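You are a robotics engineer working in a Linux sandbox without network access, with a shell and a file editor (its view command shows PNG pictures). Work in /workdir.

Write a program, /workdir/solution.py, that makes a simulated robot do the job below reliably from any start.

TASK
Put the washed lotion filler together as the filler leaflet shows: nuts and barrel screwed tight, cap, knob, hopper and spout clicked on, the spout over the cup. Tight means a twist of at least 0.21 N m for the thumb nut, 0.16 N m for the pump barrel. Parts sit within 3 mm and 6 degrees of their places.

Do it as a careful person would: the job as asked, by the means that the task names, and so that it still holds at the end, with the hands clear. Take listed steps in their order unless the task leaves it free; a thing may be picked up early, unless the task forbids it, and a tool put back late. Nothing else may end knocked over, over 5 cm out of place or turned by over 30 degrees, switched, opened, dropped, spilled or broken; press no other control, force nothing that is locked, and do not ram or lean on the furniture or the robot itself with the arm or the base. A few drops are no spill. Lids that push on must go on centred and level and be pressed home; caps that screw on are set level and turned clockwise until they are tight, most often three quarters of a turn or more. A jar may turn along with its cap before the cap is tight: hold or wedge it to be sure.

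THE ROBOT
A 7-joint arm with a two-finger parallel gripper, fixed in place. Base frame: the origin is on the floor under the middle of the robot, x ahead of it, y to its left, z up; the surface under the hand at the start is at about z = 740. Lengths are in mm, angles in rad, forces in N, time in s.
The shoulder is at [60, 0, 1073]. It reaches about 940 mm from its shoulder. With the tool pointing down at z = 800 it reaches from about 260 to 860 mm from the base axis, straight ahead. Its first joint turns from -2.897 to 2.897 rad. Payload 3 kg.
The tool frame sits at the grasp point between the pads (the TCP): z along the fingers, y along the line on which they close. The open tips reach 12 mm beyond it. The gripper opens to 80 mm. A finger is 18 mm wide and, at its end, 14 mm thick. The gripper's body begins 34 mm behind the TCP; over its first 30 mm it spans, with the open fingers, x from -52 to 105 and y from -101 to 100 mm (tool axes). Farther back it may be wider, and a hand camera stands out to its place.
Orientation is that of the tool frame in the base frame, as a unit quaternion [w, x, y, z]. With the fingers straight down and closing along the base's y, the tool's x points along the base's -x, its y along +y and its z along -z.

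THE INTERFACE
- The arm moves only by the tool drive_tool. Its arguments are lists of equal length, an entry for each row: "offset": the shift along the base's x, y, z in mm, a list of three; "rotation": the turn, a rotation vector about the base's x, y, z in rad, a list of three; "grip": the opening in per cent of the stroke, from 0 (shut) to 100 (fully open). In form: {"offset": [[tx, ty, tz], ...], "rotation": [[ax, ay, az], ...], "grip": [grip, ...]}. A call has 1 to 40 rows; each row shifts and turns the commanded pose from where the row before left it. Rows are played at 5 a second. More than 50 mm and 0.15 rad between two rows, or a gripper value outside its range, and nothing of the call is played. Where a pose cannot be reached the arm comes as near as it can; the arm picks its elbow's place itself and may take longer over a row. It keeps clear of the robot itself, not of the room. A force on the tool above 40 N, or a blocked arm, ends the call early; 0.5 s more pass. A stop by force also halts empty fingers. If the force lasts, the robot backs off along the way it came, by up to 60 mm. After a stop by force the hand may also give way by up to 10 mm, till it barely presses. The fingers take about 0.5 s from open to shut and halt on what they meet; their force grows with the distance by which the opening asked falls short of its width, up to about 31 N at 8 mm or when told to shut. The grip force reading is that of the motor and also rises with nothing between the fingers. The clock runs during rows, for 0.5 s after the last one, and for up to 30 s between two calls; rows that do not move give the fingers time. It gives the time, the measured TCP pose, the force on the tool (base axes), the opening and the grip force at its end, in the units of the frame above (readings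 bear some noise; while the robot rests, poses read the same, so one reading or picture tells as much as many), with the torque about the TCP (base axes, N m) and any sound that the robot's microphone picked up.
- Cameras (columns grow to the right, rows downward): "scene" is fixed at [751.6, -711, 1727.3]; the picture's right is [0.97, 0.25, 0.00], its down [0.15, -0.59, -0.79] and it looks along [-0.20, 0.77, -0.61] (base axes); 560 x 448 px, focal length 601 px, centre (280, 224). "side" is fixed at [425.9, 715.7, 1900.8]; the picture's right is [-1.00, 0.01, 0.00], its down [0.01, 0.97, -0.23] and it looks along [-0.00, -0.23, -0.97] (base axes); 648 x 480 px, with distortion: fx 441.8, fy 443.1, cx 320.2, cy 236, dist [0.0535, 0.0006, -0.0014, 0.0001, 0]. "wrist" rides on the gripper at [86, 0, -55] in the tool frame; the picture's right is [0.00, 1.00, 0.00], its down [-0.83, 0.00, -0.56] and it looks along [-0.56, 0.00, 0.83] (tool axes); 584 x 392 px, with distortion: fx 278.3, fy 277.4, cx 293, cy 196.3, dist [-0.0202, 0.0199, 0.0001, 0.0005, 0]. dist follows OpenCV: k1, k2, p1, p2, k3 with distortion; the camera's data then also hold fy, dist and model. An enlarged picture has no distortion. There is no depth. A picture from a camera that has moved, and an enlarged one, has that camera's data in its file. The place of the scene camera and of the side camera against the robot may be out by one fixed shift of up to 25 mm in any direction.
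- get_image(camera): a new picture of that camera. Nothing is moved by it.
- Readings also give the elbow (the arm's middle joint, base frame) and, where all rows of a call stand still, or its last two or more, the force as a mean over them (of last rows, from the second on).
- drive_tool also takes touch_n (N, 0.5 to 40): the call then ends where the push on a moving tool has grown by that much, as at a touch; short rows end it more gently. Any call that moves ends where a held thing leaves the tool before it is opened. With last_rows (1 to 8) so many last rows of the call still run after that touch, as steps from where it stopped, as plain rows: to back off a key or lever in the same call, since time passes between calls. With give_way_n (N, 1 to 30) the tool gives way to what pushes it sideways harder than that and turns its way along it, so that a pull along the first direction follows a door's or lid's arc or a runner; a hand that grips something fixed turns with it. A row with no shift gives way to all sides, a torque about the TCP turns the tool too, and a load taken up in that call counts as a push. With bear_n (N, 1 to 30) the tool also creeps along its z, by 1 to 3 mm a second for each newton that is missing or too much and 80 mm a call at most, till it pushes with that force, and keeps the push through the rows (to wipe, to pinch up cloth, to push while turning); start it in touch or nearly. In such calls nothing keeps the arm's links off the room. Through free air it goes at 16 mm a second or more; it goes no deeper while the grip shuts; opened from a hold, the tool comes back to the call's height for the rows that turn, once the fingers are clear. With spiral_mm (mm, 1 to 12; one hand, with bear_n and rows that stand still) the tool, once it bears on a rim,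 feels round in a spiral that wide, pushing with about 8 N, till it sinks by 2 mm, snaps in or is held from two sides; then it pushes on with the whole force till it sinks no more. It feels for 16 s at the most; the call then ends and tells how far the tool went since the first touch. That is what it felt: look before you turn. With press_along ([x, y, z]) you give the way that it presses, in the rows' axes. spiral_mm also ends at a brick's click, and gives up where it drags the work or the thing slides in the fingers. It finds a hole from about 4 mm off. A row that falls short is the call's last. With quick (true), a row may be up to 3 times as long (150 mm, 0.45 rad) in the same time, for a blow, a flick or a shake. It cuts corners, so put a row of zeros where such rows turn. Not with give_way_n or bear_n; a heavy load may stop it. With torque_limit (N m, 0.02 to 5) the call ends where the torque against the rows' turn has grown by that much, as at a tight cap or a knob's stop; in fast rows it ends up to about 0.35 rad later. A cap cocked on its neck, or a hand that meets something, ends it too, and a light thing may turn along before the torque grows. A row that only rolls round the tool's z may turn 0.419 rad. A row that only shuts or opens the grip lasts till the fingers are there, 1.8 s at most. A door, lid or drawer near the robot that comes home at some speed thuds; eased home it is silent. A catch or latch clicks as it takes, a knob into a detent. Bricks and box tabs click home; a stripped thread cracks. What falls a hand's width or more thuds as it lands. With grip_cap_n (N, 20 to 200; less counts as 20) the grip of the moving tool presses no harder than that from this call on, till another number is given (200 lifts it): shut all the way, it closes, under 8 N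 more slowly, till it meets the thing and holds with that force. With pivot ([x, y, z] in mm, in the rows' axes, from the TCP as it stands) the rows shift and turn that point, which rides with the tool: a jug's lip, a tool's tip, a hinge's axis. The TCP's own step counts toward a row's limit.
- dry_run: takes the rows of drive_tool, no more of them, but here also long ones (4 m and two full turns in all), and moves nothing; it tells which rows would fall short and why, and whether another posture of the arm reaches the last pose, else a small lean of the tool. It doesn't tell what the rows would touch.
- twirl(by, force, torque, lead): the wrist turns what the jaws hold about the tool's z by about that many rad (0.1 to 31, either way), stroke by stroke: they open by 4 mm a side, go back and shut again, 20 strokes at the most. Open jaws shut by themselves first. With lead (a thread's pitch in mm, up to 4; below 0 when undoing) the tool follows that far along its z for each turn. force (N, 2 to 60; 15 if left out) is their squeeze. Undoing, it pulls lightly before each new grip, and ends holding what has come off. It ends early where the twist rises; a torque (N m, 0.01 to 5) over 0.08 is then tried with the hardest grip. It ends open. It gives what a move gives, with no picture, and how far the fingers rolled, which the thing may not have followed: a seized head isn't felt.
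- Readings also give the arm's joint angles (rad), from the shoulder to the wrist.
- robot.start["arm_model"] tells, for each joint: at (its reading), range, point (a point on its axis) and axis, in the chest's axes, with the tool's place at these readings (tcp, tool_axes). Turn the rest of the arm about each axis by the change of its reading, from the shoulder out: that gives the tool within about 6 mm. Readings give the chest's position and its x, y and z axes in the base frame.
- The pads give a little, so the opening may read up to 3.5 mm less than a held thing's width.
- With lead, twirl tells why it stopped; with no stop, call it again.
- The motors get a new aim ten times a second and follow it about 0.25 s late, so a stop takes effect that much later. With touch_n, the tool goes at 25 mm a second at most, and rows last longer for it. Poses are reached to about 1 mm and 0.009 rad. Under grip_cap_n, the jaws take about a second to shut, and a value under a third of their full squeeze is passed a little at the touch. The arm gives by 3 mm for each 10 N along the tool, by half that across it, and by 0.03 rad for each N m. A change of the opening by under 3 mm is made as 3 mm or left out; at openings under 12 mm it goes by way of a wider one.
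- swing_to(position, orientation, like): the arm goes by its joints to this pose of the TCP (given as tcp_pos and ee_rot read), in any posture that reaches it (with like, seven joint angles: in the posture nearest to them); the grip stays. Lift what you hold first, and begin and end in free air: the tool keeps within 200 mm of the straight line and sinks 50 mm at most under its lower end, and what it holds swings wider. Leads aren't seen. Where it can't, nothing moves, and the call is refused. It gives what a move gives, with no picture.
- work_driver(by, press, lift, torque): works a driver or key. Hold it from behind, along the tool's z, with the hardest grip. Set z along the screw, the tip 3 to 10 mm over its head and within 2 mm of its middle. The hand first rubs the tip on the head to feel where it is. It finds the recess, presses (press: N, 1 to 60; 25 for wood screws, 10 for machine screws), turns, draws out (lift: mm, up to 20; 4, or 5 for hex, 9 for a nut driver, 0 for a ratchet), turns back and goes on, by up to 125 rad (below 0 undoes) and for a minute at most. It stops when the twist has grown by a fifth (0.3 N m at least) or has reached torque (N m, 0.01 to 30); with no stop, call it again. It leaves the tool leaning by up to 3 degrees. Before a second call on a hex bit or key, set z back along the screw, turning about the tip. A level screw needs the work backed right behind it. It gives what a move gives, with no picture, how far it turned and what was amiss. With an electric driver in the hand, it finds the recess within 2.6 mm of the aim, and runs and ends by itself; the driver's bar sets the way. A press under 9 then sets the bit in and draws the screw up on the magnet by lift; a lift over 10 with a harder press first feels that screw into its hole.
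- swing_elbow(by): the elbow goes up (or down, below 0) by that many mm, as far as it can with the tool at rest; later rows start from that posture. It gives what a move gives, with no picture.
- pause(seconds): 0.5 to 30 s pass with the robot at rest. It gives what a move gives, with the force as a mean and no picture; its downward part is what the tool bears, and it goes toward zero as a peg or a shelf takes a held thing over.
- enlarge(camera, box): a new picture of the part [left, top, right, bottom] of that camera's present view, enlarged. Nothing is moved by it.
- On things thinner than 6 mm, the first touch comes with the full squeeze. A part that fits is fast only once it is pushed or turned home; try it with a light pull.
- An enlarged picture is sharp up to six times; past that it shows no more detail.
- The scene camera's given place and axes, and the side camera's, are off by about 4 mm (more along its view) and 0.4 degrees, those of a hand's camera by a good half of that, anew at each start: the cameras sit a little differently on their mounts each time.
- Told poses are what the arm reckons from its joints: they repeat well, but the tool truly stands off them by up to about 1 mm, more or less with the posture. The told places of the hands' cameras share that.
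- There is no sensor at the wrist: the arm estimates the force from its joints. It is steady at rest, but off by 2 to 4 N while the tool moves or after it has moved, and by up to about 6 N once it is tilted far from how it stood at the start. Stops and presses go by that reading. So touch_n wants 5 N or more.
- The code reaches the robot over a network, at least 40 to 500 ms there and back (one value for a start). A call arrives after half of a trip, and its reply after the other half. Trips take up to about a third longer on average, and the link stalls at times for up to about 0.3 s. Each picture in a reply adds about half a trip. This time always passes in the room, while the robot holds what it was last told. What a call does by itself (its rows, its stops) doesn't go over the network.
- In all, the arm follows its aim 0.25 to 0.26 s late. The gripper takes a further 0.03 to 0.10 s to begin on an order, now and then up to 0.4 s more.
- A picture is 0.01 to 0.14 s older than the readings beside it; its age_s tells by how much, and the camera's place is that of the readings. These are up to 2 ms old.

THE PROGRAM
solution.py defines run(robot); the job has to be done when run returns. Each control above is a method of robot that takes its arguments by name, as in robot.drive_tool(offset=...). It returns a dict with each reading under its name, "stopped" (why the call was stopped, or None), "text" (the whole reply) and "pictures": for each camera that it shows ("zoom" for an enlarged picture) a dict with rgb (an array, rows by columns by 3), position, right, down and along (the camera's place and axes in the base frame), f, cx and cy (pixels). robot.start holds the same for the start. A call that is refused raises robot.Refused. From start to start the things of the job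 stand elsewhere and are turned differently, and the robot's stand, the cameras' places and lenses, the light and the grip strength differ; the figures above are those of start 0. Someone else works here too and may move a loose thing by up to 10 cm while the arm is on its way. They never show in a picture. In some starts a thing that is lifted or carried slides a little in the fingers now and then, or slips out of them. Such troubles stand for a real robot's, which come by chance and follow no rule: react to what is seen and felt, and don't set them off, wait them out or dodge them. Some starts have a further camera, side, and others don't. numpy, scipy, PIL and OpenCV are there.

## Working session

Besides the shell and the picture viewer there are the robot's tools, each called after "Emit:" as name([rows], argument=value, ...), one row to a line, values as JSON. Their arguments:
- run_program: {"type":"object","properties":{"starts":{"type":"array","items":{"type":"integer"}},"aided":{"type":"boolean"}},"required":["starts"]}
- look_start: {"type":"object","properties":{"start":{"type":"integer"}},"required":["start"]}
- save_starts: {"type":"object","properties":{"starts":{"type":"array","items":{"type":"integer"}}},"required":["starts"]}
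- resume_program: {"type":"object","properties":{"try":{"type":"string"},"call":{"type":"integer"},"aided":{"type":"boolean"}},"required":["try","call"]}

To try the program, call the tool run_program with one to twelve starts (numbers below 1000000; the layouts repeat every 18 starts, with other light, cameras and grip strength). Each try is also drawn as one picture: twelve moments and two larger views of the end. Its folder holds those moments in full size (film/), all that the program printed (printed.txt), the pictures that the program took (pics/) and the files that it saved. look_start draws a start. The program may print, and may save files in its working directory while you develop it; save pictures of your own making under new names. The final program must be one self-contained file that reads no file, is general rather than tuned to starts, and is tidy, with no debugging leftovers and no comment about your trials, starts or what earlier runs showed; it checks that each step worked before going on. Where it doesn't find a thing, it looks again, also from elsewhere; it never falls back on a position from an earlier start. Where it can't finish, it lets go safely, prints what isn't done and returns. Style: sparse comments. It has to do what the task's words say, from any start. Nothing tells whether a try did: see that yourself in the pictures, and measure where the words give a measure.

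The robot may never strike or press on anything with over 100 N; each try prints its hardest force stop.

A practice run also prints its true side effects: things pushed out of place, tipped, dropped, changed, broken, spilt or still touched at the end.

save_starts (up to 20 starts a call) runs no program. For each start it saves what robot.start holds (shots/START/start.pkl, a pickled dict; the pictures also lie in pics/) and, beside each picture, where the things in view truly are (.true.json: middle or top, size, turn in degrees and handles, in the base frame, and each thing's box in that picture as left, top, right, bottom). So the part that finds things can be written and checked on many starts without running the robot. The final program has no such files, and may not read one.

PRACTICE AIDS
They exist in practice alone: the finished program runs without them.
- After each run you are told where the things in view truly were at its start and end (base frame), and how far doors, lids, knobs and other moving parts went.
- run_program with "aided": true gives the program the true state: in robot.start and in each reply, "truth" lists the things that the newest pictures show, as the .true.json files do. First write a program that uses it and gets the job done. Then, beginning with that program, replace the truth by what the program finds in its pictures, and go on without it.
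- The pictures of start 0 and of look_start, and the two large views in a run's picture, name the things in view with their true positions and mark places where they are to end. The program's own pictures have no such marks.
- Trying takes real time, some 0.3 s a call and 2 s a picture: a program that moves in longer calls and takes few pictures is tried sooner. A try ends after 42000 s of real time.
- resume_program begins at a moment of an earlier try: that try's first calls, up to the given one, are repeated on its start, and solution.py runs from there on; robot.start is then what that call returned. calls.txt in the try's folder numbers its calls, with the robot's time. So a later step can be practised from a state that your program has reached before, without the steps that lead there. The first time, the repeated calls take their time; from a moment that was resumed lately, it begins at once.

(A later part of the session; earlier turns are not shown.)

```bash
cd /workdir && cat src/30_fit.py src/35_find.py
```

```text
# ---------------------------------------------------------------- fitting shapes to pictures

LINEAR = (((np.arange(256) + 14) / 269) ** 2.4).astype(np.float32)


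class View:
    """One undistorted picture of the wrist camera, with the tool pose at which it was taken."""

    def __init__(self, picture, tool, mount, opening):
        self.rgb = np.ascontiguousarray(picture["rgb"])
        self.f = float(picture["f"])
        self.centre = np.array([picture["cx"], picture["cy"]], float) - 0.5
        self.size = np.array(self.rgb.shape[1::-1])
        self.tool, self.mount, self.opening, self.loads = tool, mount, opening, []
        self.light = cv2.GaussianBlur(LINEAR[self.rgb], (0, 0), 0.9)

    @property
    def camera(self):
        return self.tool @ self.mount

    def project(self, points):
        v = apply(inv(self.camera), points)
        return self.centre + self.f * v[..., :2] / np.maximum(v[..., 2:], 1e-3)

    def scale(self, point):
        """Pixels per millimetre at a point."""
        return self.f / max(apply(inv(self.camera), point)[2], 20.0)

    def inside(self, pixels, margin=2):
        return np.all((pixels > margin) & (pixels < self.size - 1 - margin), axis=-1)

    def rays(self, pixels):
        pixels = np.asarray(pixels, float)
        v = np.concatenate([(pixels - self.centre) / self.f, np.ones(pixels.shape[:-1] + (1,))], -1)
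        return v @ self.camera[:3, :3].T

    def on_plane(self, pixels, z):
        eye, d = self.camera[:3, 3], self.rays(pixels)
        return eye + d * (z - eye[2]) / np.minimum(d[..., 2:], -1e-3)

    def hidden(self, points, others=(), fingers=True):
        eye = self.camera[:3, 3]
        hidden = ~self.inside(self.project(points))
        blockers = [(shape, T, 0.6) for shape, T in others] + [(shape, self.tool @ T, 1.5) for shape, T in self.loads]
        if fingers:
            blockers.append((finger_shape(round(self.opening)), self.tool, 0.8))
        for shape, T, grow in blockers:
            back = inv(T)
            hidden |= shape.hides(apply(back, points), apply(back, eye), grow)
        return hidden


def sample(image, pixels):
    """Bilinear samples of an image at an array of pixel places."""
    flat = np.ascontiguousarray(pixels, np.float32).reshape(-1, 2)
    n = len(flat)
    if not n:
        return np.zeros(pixels.shape[:-1] + image.shape[2:], image.dtype)
    grid = np.resize(flat, (n // 512 + 1, 512, 2))
    out = cv2.remap(image, grid, None, cv2.INTER_LINEAR, borderMode=cv2.BORDER_REPLICATE)
    return out.reshape((-1,) + image.shape[2:])[:n].reshape(pixels.shape[:-1] + image.shape[2:])


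class Trace:
    """The visible edge points of a shape in one view, and the picture's edges next to them."""

    def __init__(self, view, shape, T, others=(), fingers=True):
        self.view = view
        eye = apply(inv(T), view.camera[:3, 3])
        rows = shape.contour(eye)
        rows = rows[~shape.hides(rows[:, :3], eye)]
        rows[:, 6] *= np.linalg.norm(np.cross(rows[:, 3:6], unit(eye - rows[:, :3])), axis=1)
        self.total = np.abs(rows[:, 6]).sum()
        rows = rows[~view.hidden(apply(T, rows[:, :3]), others, fingers)]
        self.points, self.weight, self.streak = rows[:, :3], np.abs(rows[:, 6]), rows[:, 6] < 0
        self.pixels = view.project(apply(T, self.points))
        self.along = unit(view.project(apply(T, self.points + 0.1 * rows[:, 3:6])) - self.pixels)
        self.normal, self.stride = self.along[:, ::-1] * [1, -1], np.where(self.streak, 3.0, 1.0)
        self.scale = view.scale(apply(T, shape.edges[:, :3].mean(axis=0)))

    def profile(self, reach):
        """Slope of the light, and its contrast, along each normal from -reach to reach strides."""
        s = np.arange(-reach - 1, reach + 2)[None, :, None, None] * self.stride[:, None, None, None]
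        t = np.array([-2.0, 0.0, 2.0])[None, None, :, None]
        places = self.pixels[:, None, None] + s * self.normal[:, None, None] + t * self.along[:, None, None]
        light = sample(self.view.light, places).mean(axis=2)
        slope = (light[:, 2:] - light[:, :-2]) / 2
        level = light[:, 1:-1] * 0.7 + light[:, 1:-1].mean(axis=-1, keepdims=True) * 0.3 + 0.004
        slope, contrast = np.linalg.norm(slope, axis=-1), 56 * np.linalg.norm(slope / level ** 0.78, axis=-1)
        if self.streak.any():
            beside = np.array([-4.0, -1.3, 0, 1.3, 4.0])[:, None] * self.scale * self.normal[self.streak, None, None]
            light = np.log(sample(self.view.light, places[self.streak, 1:-1, 1:2] + beside).mean(axis=-1) + 0.02)
            slope[self.streak] = light @ [-0.5, 0.33, 0.34, 0.33, -0.5]
            contrast[self.streak] = 25 * (light[..., 1:4].mean(axis=-1) - light[..., [0, 4]].max(axis=-1))
        return slope, contrast

    def search(self, reach):
        """Keep the three best edges within reach (pixels) of each point."""
        reach = int(np.ceil(reach)) + 1
        g, contrast = self.profile(reach)
        left, mid, right = g[:, :-2], g[:, 1:-1], g[:, 2:]
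        peak = np.where((mid > left) & (mid >= right) & (contrast[:, 1:-1] > 1.5), contrast[:, 1:-1], 0.0)
        fine = 0.5 * (left - right) / np.minimum(left - 2 * mid + right, -1e-9)
        place = np.arange(1 - reach, reach) + np.clip(fine, -0.5, 0.5)
        best = np.argsort(-peak, axis=1)[:, :3]
        strength = np.take_along_axis(peak, best, 1)
        self.found = np.take_along_axis(place, best, 1)
        self.trust = strength / (strength + 4) * np.sqrt(strength / np.maximum(strength[:, :1], 1e-6))

    def offsets(self, T):
        moved = self.view.project(apply(T, self.points))
        return np.sum((moved - self.pixels) * self.normal, axis=1) / self.stride

    def match(self, offsets, width):
        """Each point's miss to its likeliest edge, and the weight of that match."""
        miss = self.found - offsets[:, None]
        likely = self.trust / (1 + (miss / width) ** 2) ** 2
        k = np.argmax(likely, axis=1)[:, None]
        return np.take_along_axis(miss, k, 1)[:, 0], np.take_along_axis(likely, k, 1)[:, 0] * self.weight


def settle(traces, offsets_at, slack, start, width, rounds=4):
    """Robust Gauss-Newton on parameters x, each held to zero as tightly as its slack says."""
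    x, slack = np.array(start, float), np.asarray(slack, float)
    free = np.flatnonzero(slack > 0)
    here = offsets_at(x)
    steps = np.minimum(slack, 1.0) * 1e-3
    slopes = [offsets_at(x + steps[k] * np.eye(len(x))[k]) for k in free]
    J = [np.stack([(s[i] - here[i]) / steps[k] for k, s in zip(free, slopes)], 1) for i in range(len(traces))]
    dx = np.zeros(len(free))
    for _ in range(rounds):
        H, g = np.diag(1 / slack[free] ** 2), -(x[free] + dx) / slack[free] ** 2
        for trace, at, j in zip(traces, here, J):
            miss, weight = trace.match(at + j @ dx, max(width * trace.scale, 0.8))
            weight = weight * 0.25 / (1 + (0.12 * trace.scale) ** 2)
            H, g = H + (j.T * weight) @ j, g + j.T @ (weight * miss)
        dx = dx + np.linalg.solve(H, g)
    x[free] += dx
    return x


class Fit:
    def __init__(self, T, score, seen):
        self.T, self.score, self.seen = T, score, seen


def nudge(T, x, centre, axes=np.eye(3)):
    return shifted(turned(T, axes @ x[3:6], centre), axes @ x[:3])


def judge(shape, T, views, others=(), fingers=True):
    """The share of the shape's visible edges that the pictures bear out, and how much is visible."""
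    hit = count = total = 0.0
    for view in views:
        trace = Trace(view, shape, T, others, fingers)
        total += trace.total
        if len(trace.points):
            width = max(0.45 * trace.scale, 1.45)
            trace.search(2 * width)
            near = np.exp(-0.5 * (trace.found / width) ** 2) * np.minimum(trace.trust / 0.55, 1.0)
            hit += near.max(axis=1) @ trace.weight
            count += trace.weight.sum()
    return Fit(T, hit / max(count, 12.0), count / max(total, 1e-6))


def fit_shape(shape, T, views, slack, others=(), reach=(3.0, 1.5, 0.8, 0.5), axes=np.eye(3), centre=None):
    """Refine the pose T; slack says how far it may shift (mm) and turn (rad) along axes."""
    centre = apply(T, shape.edges[:, :3].mean(axis=0)) if centre is None else centre
    x = np.zeros(6)
    for r in reach:
        traces = [Trace(view, shape, nudge(T, x, centre, axes), others) for view in views]
        traces = [t for t in traces if len(t.points) > 5]
        if not traces:
            break
        for t in traces:
            t.search(max(1.3 * r * t.scale, 2.5))
        x = settle(traces, lambda x: [t.offsets(nudge(T, x, centre, axes)) for t in traces], slack, x, 0.6 * r)
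    return judge(shape, nudge(T, x, centre, axes), views, others)


def calibrate(mount, views):
    """Correct the camera's mount, which all views share, by views of the finger pads; tells how well they fit."""
    first, x = mount.copy(), np.zeros(6)

    def offsets(x, traces):
        mount[:] = nudge(first, x, first[:3, 3])
        return [trace.offsets(trace.view.tool) for trace in traces]

    for r in (5, 3, 2, 1.2, 0.8, 0.5, 0.35):
        traces = [Trace(view, pad_shape(view.opening), view.tool, fingers=False) for view in views]
        for t in traces:
            t.search(max(1.3 * r * t.scale, 2.5))
        x = settle(traces, lambda x: offsets(x, traces), [3.0] * 3 + [0.005] * 3, x, 0.6 * r)
        offsets(x, [])
    return np.mean([judge(pad_shape(view.opening), view.tool, [view], fingers=False).score for view in views])
# ---------------------------------------------------------------- finding parts anywhere in a picture

# Ranges of log(red / green), log(blue / green) and brightness.
TINTS = {"grey": ((-0.13, 0.06), (-0.08, 0.15), (0.0, 1.0)), "white": ((-0.1, 0.06), (-0.07, 0.09), (0.7, 1.0)),
         "black": ((-0.13, 0.06), (-0.04, 0.16), (0.0, 0.55)), "cream": ((-0.05, 0.09), (-0.25, -0.04), (0.45, 1.0)),
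         "gold": ((0.0, 0.3), (-2.0, -0.2), (0.3, 1.0)), "red": ((0.28, 2.0), (-0.22, 0.15), (0.3, 1.0)),
         "green": ((-2.0, -0.2), (-2.0, -0.07), (0.2, 1.0)), "blue": ((-2.0, -0.18), (0.15, 2.0), (0.4, 1.0)),
         "brass": ((0.0, 0.6), (-4.0, -0.48), (0.25, 1.0))}


class Features:
    """A picture from above as edge pixels, a field of edge directions (complex, angles doubled), and colours."""

    def __init__(self, view):
        self.view = view
        shade = view.light ** (1 / 2.4)
        self.colour = np.dstack([np.log(shade[..., [0, 2]] / shade[..., 1:2]), shade.max(axis=2)])
        gx, gy = (cv2.Sobel(np.log(shade + 0.15), cv2.CV_32F, *order) / 8 for order in ((1, 0), (0, 1)))
        field = -((gx - 1j * gy) ** 2).sum(axis=2) * np.exp(2j * bearing(view.camera[:3, 0]))
        field, size = np.dstack([field.real, field.imag]).astype(np.float32), np.abs(field)[..., None].astype(np.float32)
        self.field = cv2.GaussianBlur(field / (size + 0.02 ** 2), (0, 0), 1.0)
        self.field[[0, -1]] = self.field[:, [0, -1]] = 0
        ys, xs = np.nonzero(cv2.Canny(np.int16(gx * 2000), np.int16(gy * 2000), 36, 60))
        gentle = cv2.GaussianBlur(field / np.sqrt(size + 1e-9), (0, 0), 2.5)[ys, xs] @ [1, 1j]
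        strongest = np.argsort(-np.abs(gentle))[:12000:2]
        self.pixels, self.yaws = np.c_[xs, ys][strongest], np.angle(gentle[strongest]) / 2

    def at(self, image, points, rows):
        """Samples of the image at points laid out at each row's place and yaw."""
        x, y, z = points.T
        o = np.zeros(len(points))
        terms = np.array([[o + 1, o, o], [o, o + 1, o], [o, o, o + 1], [x, y, o], [-y, x, o], [o, o, z]])
        camera = self.view.camera
        terms = np.einsum("kim,ij->kjm", terms, camera[:3, :3]).reshape(6, -1).astype(np.float32)
        factors = np.c_[rows[:, :3] - camera[:3, 3], np.cos(rows[:, 3]), np.sin(rows[:, 3]), np.ones(len(rows))]
        u, v, w = np.split(factors.astype(np.float32) @ terms, 3, axis=1)
        w = np.float32(self.view.f) / np.maximum(w, 1)
        cx, cy = np.float32(self.view.centre)
        return cv2.remap(image, u * w + cx, v * w + cy, cv2.INTER_LINEAR, borderMode=cv2.BORDER_REPLICATE)


class Pattern:
    """What a part looks like from above when it rests in a certain way."""

    def __init__(self, kind, R):
        shape = SHAPES[kind]
        rest = pose(-R @ shape.middle, R)
        self.rest = rest = shape.rested(rest, 0.0) if R[2, 2] < 0.9 else np.eye(4)
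        self.symmetry = SYMMETRY[kind] if abs(R[2, 2]) > 0.9 else 1
        skin = apply(rest, shape.skin)
        eye = apply(inv(rest), skin.mean(axis=0) + EZ * 500)
        rows = shape.contour(eye)
        rows = rows[~shape.hides(rows[:, :3], eye)]
        rows[:, 6] = np.where(rows[:, 6] < 0, 0.8, rows[:, 6])
        points, along = apply(rest, rows[:, :3]), rows[:, 3:6] @ rest[:3, :3].T
        total = np.cumsum(rows[:, 6] * (np.abs(along[:, 2]) < 0.7))
        chosen = np.searchsorted(total, (np.arange(80) + 0.5) / 80 * total[-1])
        self.points, self.yaws = points[chosen], np.arctan2(along[chosen, 1], along[chosen, 0])
        strong = np.flatnonzero(rows[chosen, 6] >= 0.9 * rows[chosen, 6].max())
        self.anchors = strong[np.linspace(0, len(strong) - 1, 2 if self.symmetry > 2 else 7).astype(int)]
        ground = np.random.default_rng(0).uniform(skin.min(axis=0), skin.max(axis=0), (1500, 3)) * [1, 1, 0] - EZ
        shares = shape.crossings(apply(inv(rest), ground), eye, -1.3)
        spots = ground + shares.max(axis=0)[:, None] * (apply(rest, eye) - ground)
        walls = np.linalg.norm(apply(inv(rest), spots)[:, :2], axis=1) > shape.bore
        tints = np.where(shares.any(axis=0) & walls, np.array(shape.tints)[shares.argmax(axis=0)], "")
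        groups = [np.resize(np.flatnonzero(tints == tint), 6) for tint in sorted(set(tints) - {""})]
        self.spots = spots[np.concatenate(groups)]
        self.ranges = np.array([TINTS[tint] for tint in tints[np.concatenate(groups)]])

    def tinted(self, features, rows):
        """How well the colours agree with the part laid at each row's place and yaw, from 0 to 1."""
        colour = features.at(features.colour, self.spots, rows)
        beyond = np.maximum(self.ranges[..., 0] - colour, colour - self.ranges[..., 1]) / [0.1, 0.1, 0.2]
        return np.clip(1 - beyond.max(axis=2), 0, 1).reshape(len(rows), -1, 6).mean(axis=2).prod(axis=1)

    def edged(self, features, rows, every=1):
        """How well the edges agree, likewise."""
        field = features.at(features.field, self.points[::every], rows).view(np.complex64)[..., 0]
        return np.real((field * np.exp(-2j * self.yaws[::every]).astype(np.complex64)).mean(axis=1) * np.exp(-2j * rows[:, 3]))

    def proposals(self, features, floor):
        """Rows of place, yaw, colour score and score: each edge pixel proposes the part with an edge there."""
        found = []
        for (x, y, z), yaw in zip(self.points[self.anchors], self.yaws[self.anchors]):
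            on, yaws = features.view.on_plane(features.pixels, floor + z), features.yaws - yaw
            back = (x + 1j * y) * np.exp(1j * yaws)
            rows = np.vstack([np.c_[on - np.c_[side * back.real, side * back.imag, z + 0 * yaws], yaws + turn]
                              for side, turn in ((1, 0), (-1, np.pi))])
            found.append(rows[np.argsort(-self.edged(features, rows, 7))[:200]])
        rows = np.vstack(found)
        tinted = 0.3 + 0.7 * self.tinted(features, rows)
        return np.c_[rows, tinted, tinted * self.edged(features, rows)]

    def peaks(self, pictures, floor):
        """Poses with their colour scores and scores, from the likeliest on."""
        rows = np.vstack([self.proposals(features, floor) for features in pictures])
        rows = rows[np.argsort(-rows[:, 5])]
        while len(rows) and rows[0, 5] > 0.25:
            yield pose(rows[0, :3], rot(EZ * rows[0, 3])) @ self.rest, rows[0, 4], rows[0, 5]
            alike = np.abs(wrap((rows[:, 3] - rows[0, 3]) * self.symmetry)) < 0.4 * self.symmetry
            rows = rows[~alike | (np.linalg.norm(rows[:, :2] - rows[0, :2], axis=1) > 12)]


@functools.lru_cache(None)
def patterns(kind, usual):
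    """The ways in which a part is usually found, or else those in which it may have fallen."""
    tips = [0, 1, -1] if kind == "spout" else [0, 1] if kind in ("barrel", "hopper") else [0]
    if not usual:
        tips = [] if kind in ("base", "tray", "spout") else [2] if len(tips) > 1 or kind == "gasket" else [1, 2]
    axis = EX if kind in STRIPS else EY
    return [Pattern(kind, rot(axis * tip * np.pi / 2)) for tip in tips]
```

```bash
cd /workdir && cat src/40_arm.py src/50_scene.py
```

```text
# ---------------------------------------------------------------- the arm

FLIP = np.diag([-1.0, 1.0, -1.0])


def camera_pose(picture):
    axes = np.array([picture["right"], picture["down"], picture["along"]], float).T
    return pose(picture["position"], Rotation.from_matrix(axes).as_matrix())


class Chain:
    """The arm's kinematics, for many poses at once."""

    def __init__(self, start):
        model = start["arm_model"]
        chest = pose(start["chest position"], np.array(start["chest axes"], float).T)
        self.at, self.range = np.array(model["at"]), np.array(model["range"])
        self.point = apply(chest, model["point"])
        self.axis = unit(model["axis"]) @ chest[:3, :3].T
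        self.tool = chest @ pose(model["tcp"], Rotation.from_matrix(np.array(model["tool_axes"]).T).as_matrix())

    def forward(self, q):
        """Tool poses, and a point and the direction of each joint's axis."""
        R, p = np.tile(np.eye(3), (len(q), 1, 1)), np.zeros((len(q), 3))
        points, axes = [], []
        for k in range(7):
            points.append(R @ self.point[k] + p)
            axes.append(R @ self.axis[k])
            R = R @ rot((q[:, k:k + 1] - self.at[k]) * self.axis[k])
            p = points[-1] - R @ self.point[k]
        T = np.tile(np.eye(4), (len(q), 1, 1))
        T[:, :3, :3], T[:, :3, 3] = R, p
        return T @ self.tool, np.stack(points, 1), np.stack(axes, 1)

    def azimuth(self, T):
        return np.arctan2(T[..., 1, 3] - self.point[0, 1], T[..., 0, 3] - self.point[0, 0])

    def solve(self, goals):
        """Joint angles with the elbow up, and how far each posture is from its limits (< 0: no reach)."""
        azimuth = self.azimuth(goals)
        middle = self.range[6].mean()
        q = np.tile([0, 0.5, 0, 1.8, 0, 0.85, 0], (len(goals), 1))
        q[:, 0] = azimuth
        q[:, 6] = middle + wrap(azimuth - np.arctan2(-goals[:, 0, 1], goals[:, 1, 1]) - middle)
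        low, high = self.range.T + [[0, 0, 0, 0.4, 0, 0, -1], [0, 0, 0, 0, 0, 0, 1]]
        for step in range(30):
            T, points, axes = self.forward(q)
            miss = np.c_[(goals[:, :3, 3] - T[:, :3, 3]) / 400, rotvec(goals[:, :3, :3] @ T[:, :3, :3].swapaxes(1, 2))]
            J = np.concatenate([np.cross(axes, T[:, None, :3, 3] - points) / 400, axes], 2).swapaxes(1, 2)
            back = J.swapaxes(1, 2) @ np.linalg.inv(J @ J.swapaxes(1, 2) + (3e-3 if step < 20 else 2e-4) * np.eye(6))
            wish = np.zeros_like(q)
            if step < 20:
                wish[:, 2], wish[:, 4] = -0.3 * q[:, 2], -0.06 * q[:, 4]
            dq = wish + (back @ (miss - (J @ wish[..., None])[..., 0])[..., None])[..., 0]
            dq /= np.maximum(np.abs(dq).max(axis=1, keepdims=True) / 0.3, 1)
            q = np.clip(q + dq, low, high)
        room = np.minimum(q - self.range[:, 0], self.range[:, 1] - q)
        room[:, 3] = np.minimum(room[:, 3], q[:, 3] - 0.55)
        return q, np.where(np.linalg.norm(miss, axis=1) < 0.006, room.min(axis=1), -1.0)

    def links(self, q):
        """The wrist and forearm as capsules: two ends and a radius."""
        _, points, axes = self.forward(q)
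        wrist, side, fore = points[:, 5], axes[:, 5], axes[:, 4]
        neck = points[:, 6] + axes[:, 6] * np.sum((wrist - points[:, 6]) * axes[:, 6], axis=1, keepdims=True)
        return [(wrist - 8 * side, wrist + 80 * side, 57), (wrist, neck, 54), (wrist, wrist - 384 * fore, 60),
                (wrist + 80 * side, wrist + 45 * side - 200 * fore, 50)]

    def angles(self, T, q):
        """Yaw, pitch and roll of the tool, the yaw unwound as the wrist joint is."""
        a = Rotation.from_matrix(T[:3, :3] @ FLIP).as_euler("ZYX")
        near = self.azimuth(T) - q[6]
        a[0] = near + wrap(a[0] - near)
        return a


class Arm:
    def __init__(self, robot):
        self.robot, self.reading = robot, robot.start
        self.chain = Chain(robot.start)
        picture = robot.start["pictures"]["wrist"]
        self.told = inv(pose(robot.start["tcp_pos"], self.chain.tool[:3, :3])) @ camera_pose(picture)
        self.mount = self.told.copy()
        self.lens = View(picture, None, self.mount, 0.0)
        self.asked = min(float(self.reading["opening"]), 80.0)
        self.bias = np.zeros(3)
        self.aim = self.tool
        self.heard = ""

    @property
    def tool(self):
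        w, x, y, z = self.reading["ee_rot"]
        return pose(self.bias + self.reading["tcp_pos"], Rotation.from_quat([x, y, z, w]).as_matrix())

    @property
    def joints(self):
        return np.array(self.reading["joint angles"], float)

    @property
    def opening(self):
        return float(self.reading["opening"])

    @property
    def force(self):
        return np.array(self.reading.get("mean force", self.reading["ft_force"]), float)

    def call(self, name, **arguments):
        try:
            self.reading = getattr(self.robot, name)(**arguments)
        except self.robot.Refused as why:
            raise Failed(f"the robot refused {name}: {why}")
        self.heard += str(self.reading.get("heard") or "")
        if name != "drive_tool":
            self.aim = self.tool
        return self.reading["stopped"]

    def rows(self, shifts, turns=None, rest=0, **options):
        """Play rows of shifts and turns, then rest rows; tells why it stopped early, if it did."""
        shifts = np.reshape(np.asarray(shifts, float), (-1, 3))
        turns = np.zeros_like(shifts) if turns is None else np.asarray(turns, float)
        padded = [np.vstack([part, np.zeros((rest, 3))]) for part in (shifts, turns)]
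        for k in range(0, len(padded[0]), 40):
            offset, rotation = (part[k:k + 40].tolist() for part in padded)
            stopped = self.call("drive_tool", offset=offset, rotation=rotation, grip=[self.asked / 0.8] * len(offset), **options)
            if stopped:
                break
        self.reckon(shifts, turns, stopped)
        return stopped

    def reckon(self, shifts, turns, stopped):
        """Keep track of the commanded pose, from which the tool strays by its dead band and its give."""
        tool = self.tool
        if not stopped:
            for shift, turn in zip(shifts, turns):
                self.aim = shifted(turned(self.aim, turn), shift)
        elif "measured one" in stopped or np.abs(turns).sum() > 1e-6 or not shifts.any():
            self.aim = tool
        else:
            way = unit(shifts.sum(axis=0))
            self.aim = shifted(self.aim, way * ((tool[:3, 3] - self.aim[:3, 3]) @ way))
        log('   lag', self.miss(self.aim)[0], self.miss(self.aim)[1] * 1000, 'after', shifts[-1:], turns[-1:] * 1000) if LAG else 0  #dev

    def follow(self, path, speed=200.0, rest=1, **options):
        """Move through tool poses, starting and ending gently."""
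        poses = np.array([self.aim] + list(path))
        turn = rotvec(poses[1:, :3, :3] @ poses[:-1, :3, :3].swapaxes(1, 2))
        shift = np.diff(poses[:, :3, 3], axis=0)
        cost = np.maximum(np.linalg.norm(shift, axis=1) / (speed / 5), np.linalg.norm(turn, axis=1) / 0.13) + 1e-6
        total = np.r_[0, np.cumsum(cost)]
        pace = np.ones(int(np.ceil(total[-1])) + 1 if total[-1] > 0.3 else 1)
        pace[[0, -1]] = 0.5
        marks = np.r_[0, np.cumsum(pace)] / pace.sum() * total[-1]
        k = np.clip(np.searchsorted(total, marks) - 1, 0, len(cost) - 1)
        share = ((marks - total[k]) / cost[k])[:, None]
        places, axes = poses[k, :3, 3] + share * shift[k], rot(share * turn[k]) @ poses[k, :3, :3]
        return self.rows(np.diff(places, axis=0), rotvec(axes[1:] @ axes[:-1].swapaxes(1, 2)), rest, **options)

    def miss(self, goal):
        tool = self.tool
        return goal[:3, 3] - tool[:3, 3], rotvec(goal[:3, :3] @ tool[:3, :3].T)

    def trim(self, goal, way=-EZ, idle=EZ):
        """Arrive along way and about the axis idle, so that the dead band leaves little error across them."""
        for _ in range(3):
            near = shifted(turned(goal, idle * 0.027), -way * 4)
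            shift, turn = near[:3, 3] - self.aim[:3, 3], rotvec(near[:3, :3] @ self.aim[:3, :3].T)
            n = int(max(np.linalg.norm(shift) / 15, np.linalg.norm(turn) / 0.08)) + 1
            self.rows([shift / n] * n + [way * 2] * 2, [turn / n] * n + [idle * -0.0135] * 2, rest=1)
            shift, turn = self.miss(goal)
            shift, turn = shift - way * (shift @ way), turn - idle * (turn @ idle)
            log('  trim', shift, turn * 1000)  #dev
            if np.linalg.norm(shift) < 0.55 and np.linalg.norm(turn) < 0.005:
                break
            self.aim = shifted(turned(self.aim, -0.5 * turn), -0.5 * shift)

    def lower(self, distance, touch, way=-EZ, step=5.0):
        """Go straight on; tells whether something was touched."""
        n = int(np.ceil(distance / step))
        return n > 0 and bool(self.rows([way * distance / n] * n, touch_n=touch))

    def unload(self):
        """Take the commanded pose back to the tool, so that it presses on nothing."""
        self.rows([-self.miss(self.aim)[0] / 2] * 2, rest=2)

    def grip(self, width):
        self.asked = float(np.clip(width, 0, 80))
        self.rows([], rest=4)

    def preview(self, tool):
        """The geometry of the view that the wrist camera would have at a tool pose."""
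        view = copy.copy(self.lens)
        view.tool, view.mount, view.opening = tool, self.mount, self.opening
        return view

    def picture(self, points=None, box=None):
        """An enlarged wrist picture that holds the given points. Its camera data also true up the tool's place."""
        if box is None:
            frame = self.lens.size
            pixels = np.clip(self.preview(self.tool).project(points), 0, frame)
            low, high = pixels.min(axis=0), pixels.max(axis=0)
            size = frame * np.clip(((high - low + 12) / frame).max(), 0.17, 1.0)
            low = np.clip((low + high - size) / 2, 0, frame - size)
            box = np.r_[low, low + size]
        picture = self.robot.enlarge(camera="wrist", box=[int(b) for b in box])["pictures"]["zoom"]
        view = View(picture, camera_pose(picture) @ inv(self.told), self.mount, self.opening)
        keep_view(view, picture)  #dev
        drift = view.tool[:3, 3] - self.tool[:3, 3]
        self.bias, self.aim = self.bias + drift, shifted(self.aim, drift)
        return view
# ---------------------------------------------------------------- what is where

def kind_of(name):
    return name.split()[0]


def shape_of(name):
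    return SHAPES[kind_of(name)]


def knurl_down(T, view):
    """The pose of a lying barrel, turned end for end if its grey knurl is not at the bottom."""
    facing = bearing(apply(inv(T), view.camera[:3, 3]))
    side = np.array([19 * heading(facing + a) for a in np.linspace(-0.7, 0.7, 7)])[:, None]
    ends = [sample(view.light, view.project(apply(T, side + EZ * np.linspace(h, h + 9, 7)[:, None]))) for h in (3, 83)]
    bottom, top = (np.median(end[..., 2] / end[..., 0]) for end in ends)
    return T @ pose(EZ * 95, FLIP) if top > bottom else T


class Scene:
    """Where the parts are."""

    def __init__(self):
        self.places = {}
        self.fence = np.zeros((0, 3))

    def others(self, *skip):
        return [(shape_of(name), T) for name, T in self.places.items() if name not in skip]

    def cloud(self, names):
        return np.vstack([np.zeros((0, 3))] + [apply(self.places[n], shape_of(n).skin) for n in names if n in self.places])

    def floor(self, points):
        """The height of the table, tray or base plate under each point."""
        height = np.full(np.shape(points)[:-1], TABLE)
        for name, half, top in (("tray 1", (145, 160), TRAY), ("tray 2", (145, 160), TRAY), ("base", (125, 75), TABLE + PLATE)):
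            if name in self.places:
                height = np.where(np.all(np.abs(apply(inv(self.places[name]), points)[..., :2]) < half, axis=-1), top, height)
        return height

    def locate(self, name, T, views, sag=0.3):
        """Fit a loose part: as resting on what is under it, unless it fits better propped up."""
        kind, shape = kind_of(name), shape_of(name)
        middle = apply(T, shape.balance)
        others = [(s, at) for s, at in self.others(name, "rails") if np.linalg.norm(at[:2, 3] - middle[:2]) < 300]
        views = sorted(views, key=lambda view: np.linalg.norm(view.project(middle) - view.size / 2))
        views = [view for view in views[:3] if view.inside(view.project(middle), -100)]
        reach = (5, 3, 1.5, 0.8, 0.5)
        if kind == "barrel" and abs(T[2, 2]) < 0.5 and views:
            T = knurl_down(T, views[0])
        if kind in ("base", "tray"):
            return fit_shape(shape, shifted(T, EZ * (TABLE - T[2, 3])), views, (5, 5, 0.3, 0, 0, 0.05), others, reach)
        if apply(T, shape.skin)[:, 2].min() > TRAY + 25:
            return fit_shape(shape, T, views, (2, 2, 1.5, 0.03, 0.03, 0.1), others, reach)
        floors = [self.floor(middle)] + [TRAY + 8] * (kind in ("gasket", "cover"))
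        fits = [fit_shape(shape, shape.rested(T, floor), views, (5, 5, sag, 0, 0, 0.05), others, reach) for floor in floors]
        best = max(fits, key=lambda fit: fit.score)
        starts = [T] + [turned(best.T, heading(a) * 0.3, middle) for a in np.arange(4) * np.pi / 2
                        if 0.35 < best.score < 0.8 and kind not in STRIPS]
        free = max((fit_shape(shape, at, views, (5, 5, 3, 0.15, 0.15, 0.05), others, reach) for at in starts),
                   key=lambda fit: fit.score)
        skin = apply(free.T, shape.skin)
        return free if free.score > best.score + 0.04 and (skin[:, 2] - self.floor(skin)).min() > -3.5 else best

    def overlaps(self, name, T):
        """Whether a part at T would share its room with one that is already known."""
        shape = shape_of(name)
        if kind_of(name) == "tray":
            return self.floor(T[:3, 3]) > TABLE
        for other, at in self.places.items():
            if other not in FIXTURES and np.linalg.norm(at[:2, 3] - T[:2, 3]) < 250:
                for a, b, between in ((shape, shape_of(other), inv(at) @ T), (shape_of(other), shape, inv(T) @ at)):
                    if np.mean(b.distance(apply(between, a.middle + 0.75 * (a.skin[::3] - a.middle))) < 0) > 0.2:
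                        return True
        return False

    def search(self, name, pictures, usual):
        """The score and pose of the best match for a part among the known ones."""
        kind, best = kind_of(name), (0.0, None)
        for pattern in patterns(kind, usual):
            peaks = pattern.peaks(pictures, TABLE if kind in ("base", "tray") else TRAY + 4 * (kind in STRIPS))
            peaks = [peak for peak in itertools.islice(peaks, 12) if not self.overlaps(name, peak[0])]
            for T, tinted, promise in peaks[:3]:
                if promise < 0.6 * best[0]:
                    break
                fit = self.locate(name, T, [picture.view for picture in pictures])
                score = fit.score * min(tinted + 0.15, 1) * min(0.5 + fit.seen, 1)
                log('     try', name, show(fit.T), f'{fit.score:.2f} {tinted:.2f} {fit.seen:.2f}') if VERBOSE else 0  #dev
                if score > best[0] and not self.overlaps(name, fit.T):
                    best = (score, fit.T)
        return best

    def find(self, names, views):
        """Search the views for the named parts; tells which of them are not to be seen."""
        pictures, doubtful = [Features(view) for view in views], []
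        for name in names:
            self.places.pop(name, None)
        for name in names:
            score, T = self.search(name, pictures, usual=True)
            if score > 0.7:
                self.places[name] = T
            else:
                doubtful.append(name)
        for name in doubtful:
            (score, T), (fallen, other) = (self.search(name, pictures, usual) for usual in (True, False))
            if max(score, fallen - 0.06) > 0.5:
                self.places[name] = T if score > fallen - 0.06 else other
            log('  doubtful', name, f'{score:.2f} {fallen:.2f}', show(self.places[name]) if name in self.places else None)  #dev
        return [name for name in names if name not in self.places]

    def furnish(self):
        """Add what is fixed to the trays, and a fence before the things that stand behind them."""
        trays = [self.places[name] for name in FIXTURES[:2]]
        strips = self.cloud(STRIPS).mean(axis=0)
        trays.sort(key=lambda T: np.linalg.norm(T[:3, 3] - strips))
        middle, along = (trays[0][:3, 3] + trays[1][:3, 3]) / 2, unit((trays[1][:3, 3] - trays[0][:3, 3]) * [1, 1, 0])
        out = np.cross(EZ, along) * np.sign(np.cross(EZ, along) @ middle)
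        self.places["rails"] = trays[0]
        self.places["rack"] = turned(trays[1], EZ * np.pi * (trays[1][:3, 1] @ out < 0))
        boards = [(s, 270 + 0.3 * h, h) for s in range(-700, 701, 20) for h in range(0, 340, 20)]
        basket = itertools.product(range(0, 221, 20), range(180, 281, 20), (30, 50, 70))
        cloth = itertools.product(range(-180, 0, 20), range(220, 281, 20), (20, 40))
        self.fence = middle + np.array([*boards, *basket, *cloth]) @ [along, out, EZ]

    def visible(self, points, eye, skip):
        """The share of the points that an eye sees past the other parts."""
        hidden = np.zeros(len(points), bool)
        for shape, T in self.others(*skip, *FIXTURES):
            if np.linalg.norm(T[:2, 3] - points[0, :2]) < 260:
                hidden |= shape.hides(apply(inv(T), points), apply(inv(T), eye))
        return 1 - hidden.mean()

    def free_spot(self, name, radius):
        """A place on a tray, within easy reach, where a part can be put down."""
        spots = np.array([apply(self.places[tray], [x, y, 5]) for tray in FIXTURES[:2]
                          for x in range(-105, 106, 15) for y in range(-120, 121, 15)])
        points = self.cloud(other for other in self.places if other != name)
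        clear, open_air = (cKDTree(p[:, :2]).query(spots[:, :2])[0] for p in (points, points[points[:, 2] > TRAY + 35]))
        merit = 3 * np.minimum(clear, radius + 20) + 0.5 * np.minimum(open_air, 220)
        return spots[np.argmax(merit - 0.25 * np.abs(np.linalg.norm(spots[:, :2], axis=1) - 560))]
```

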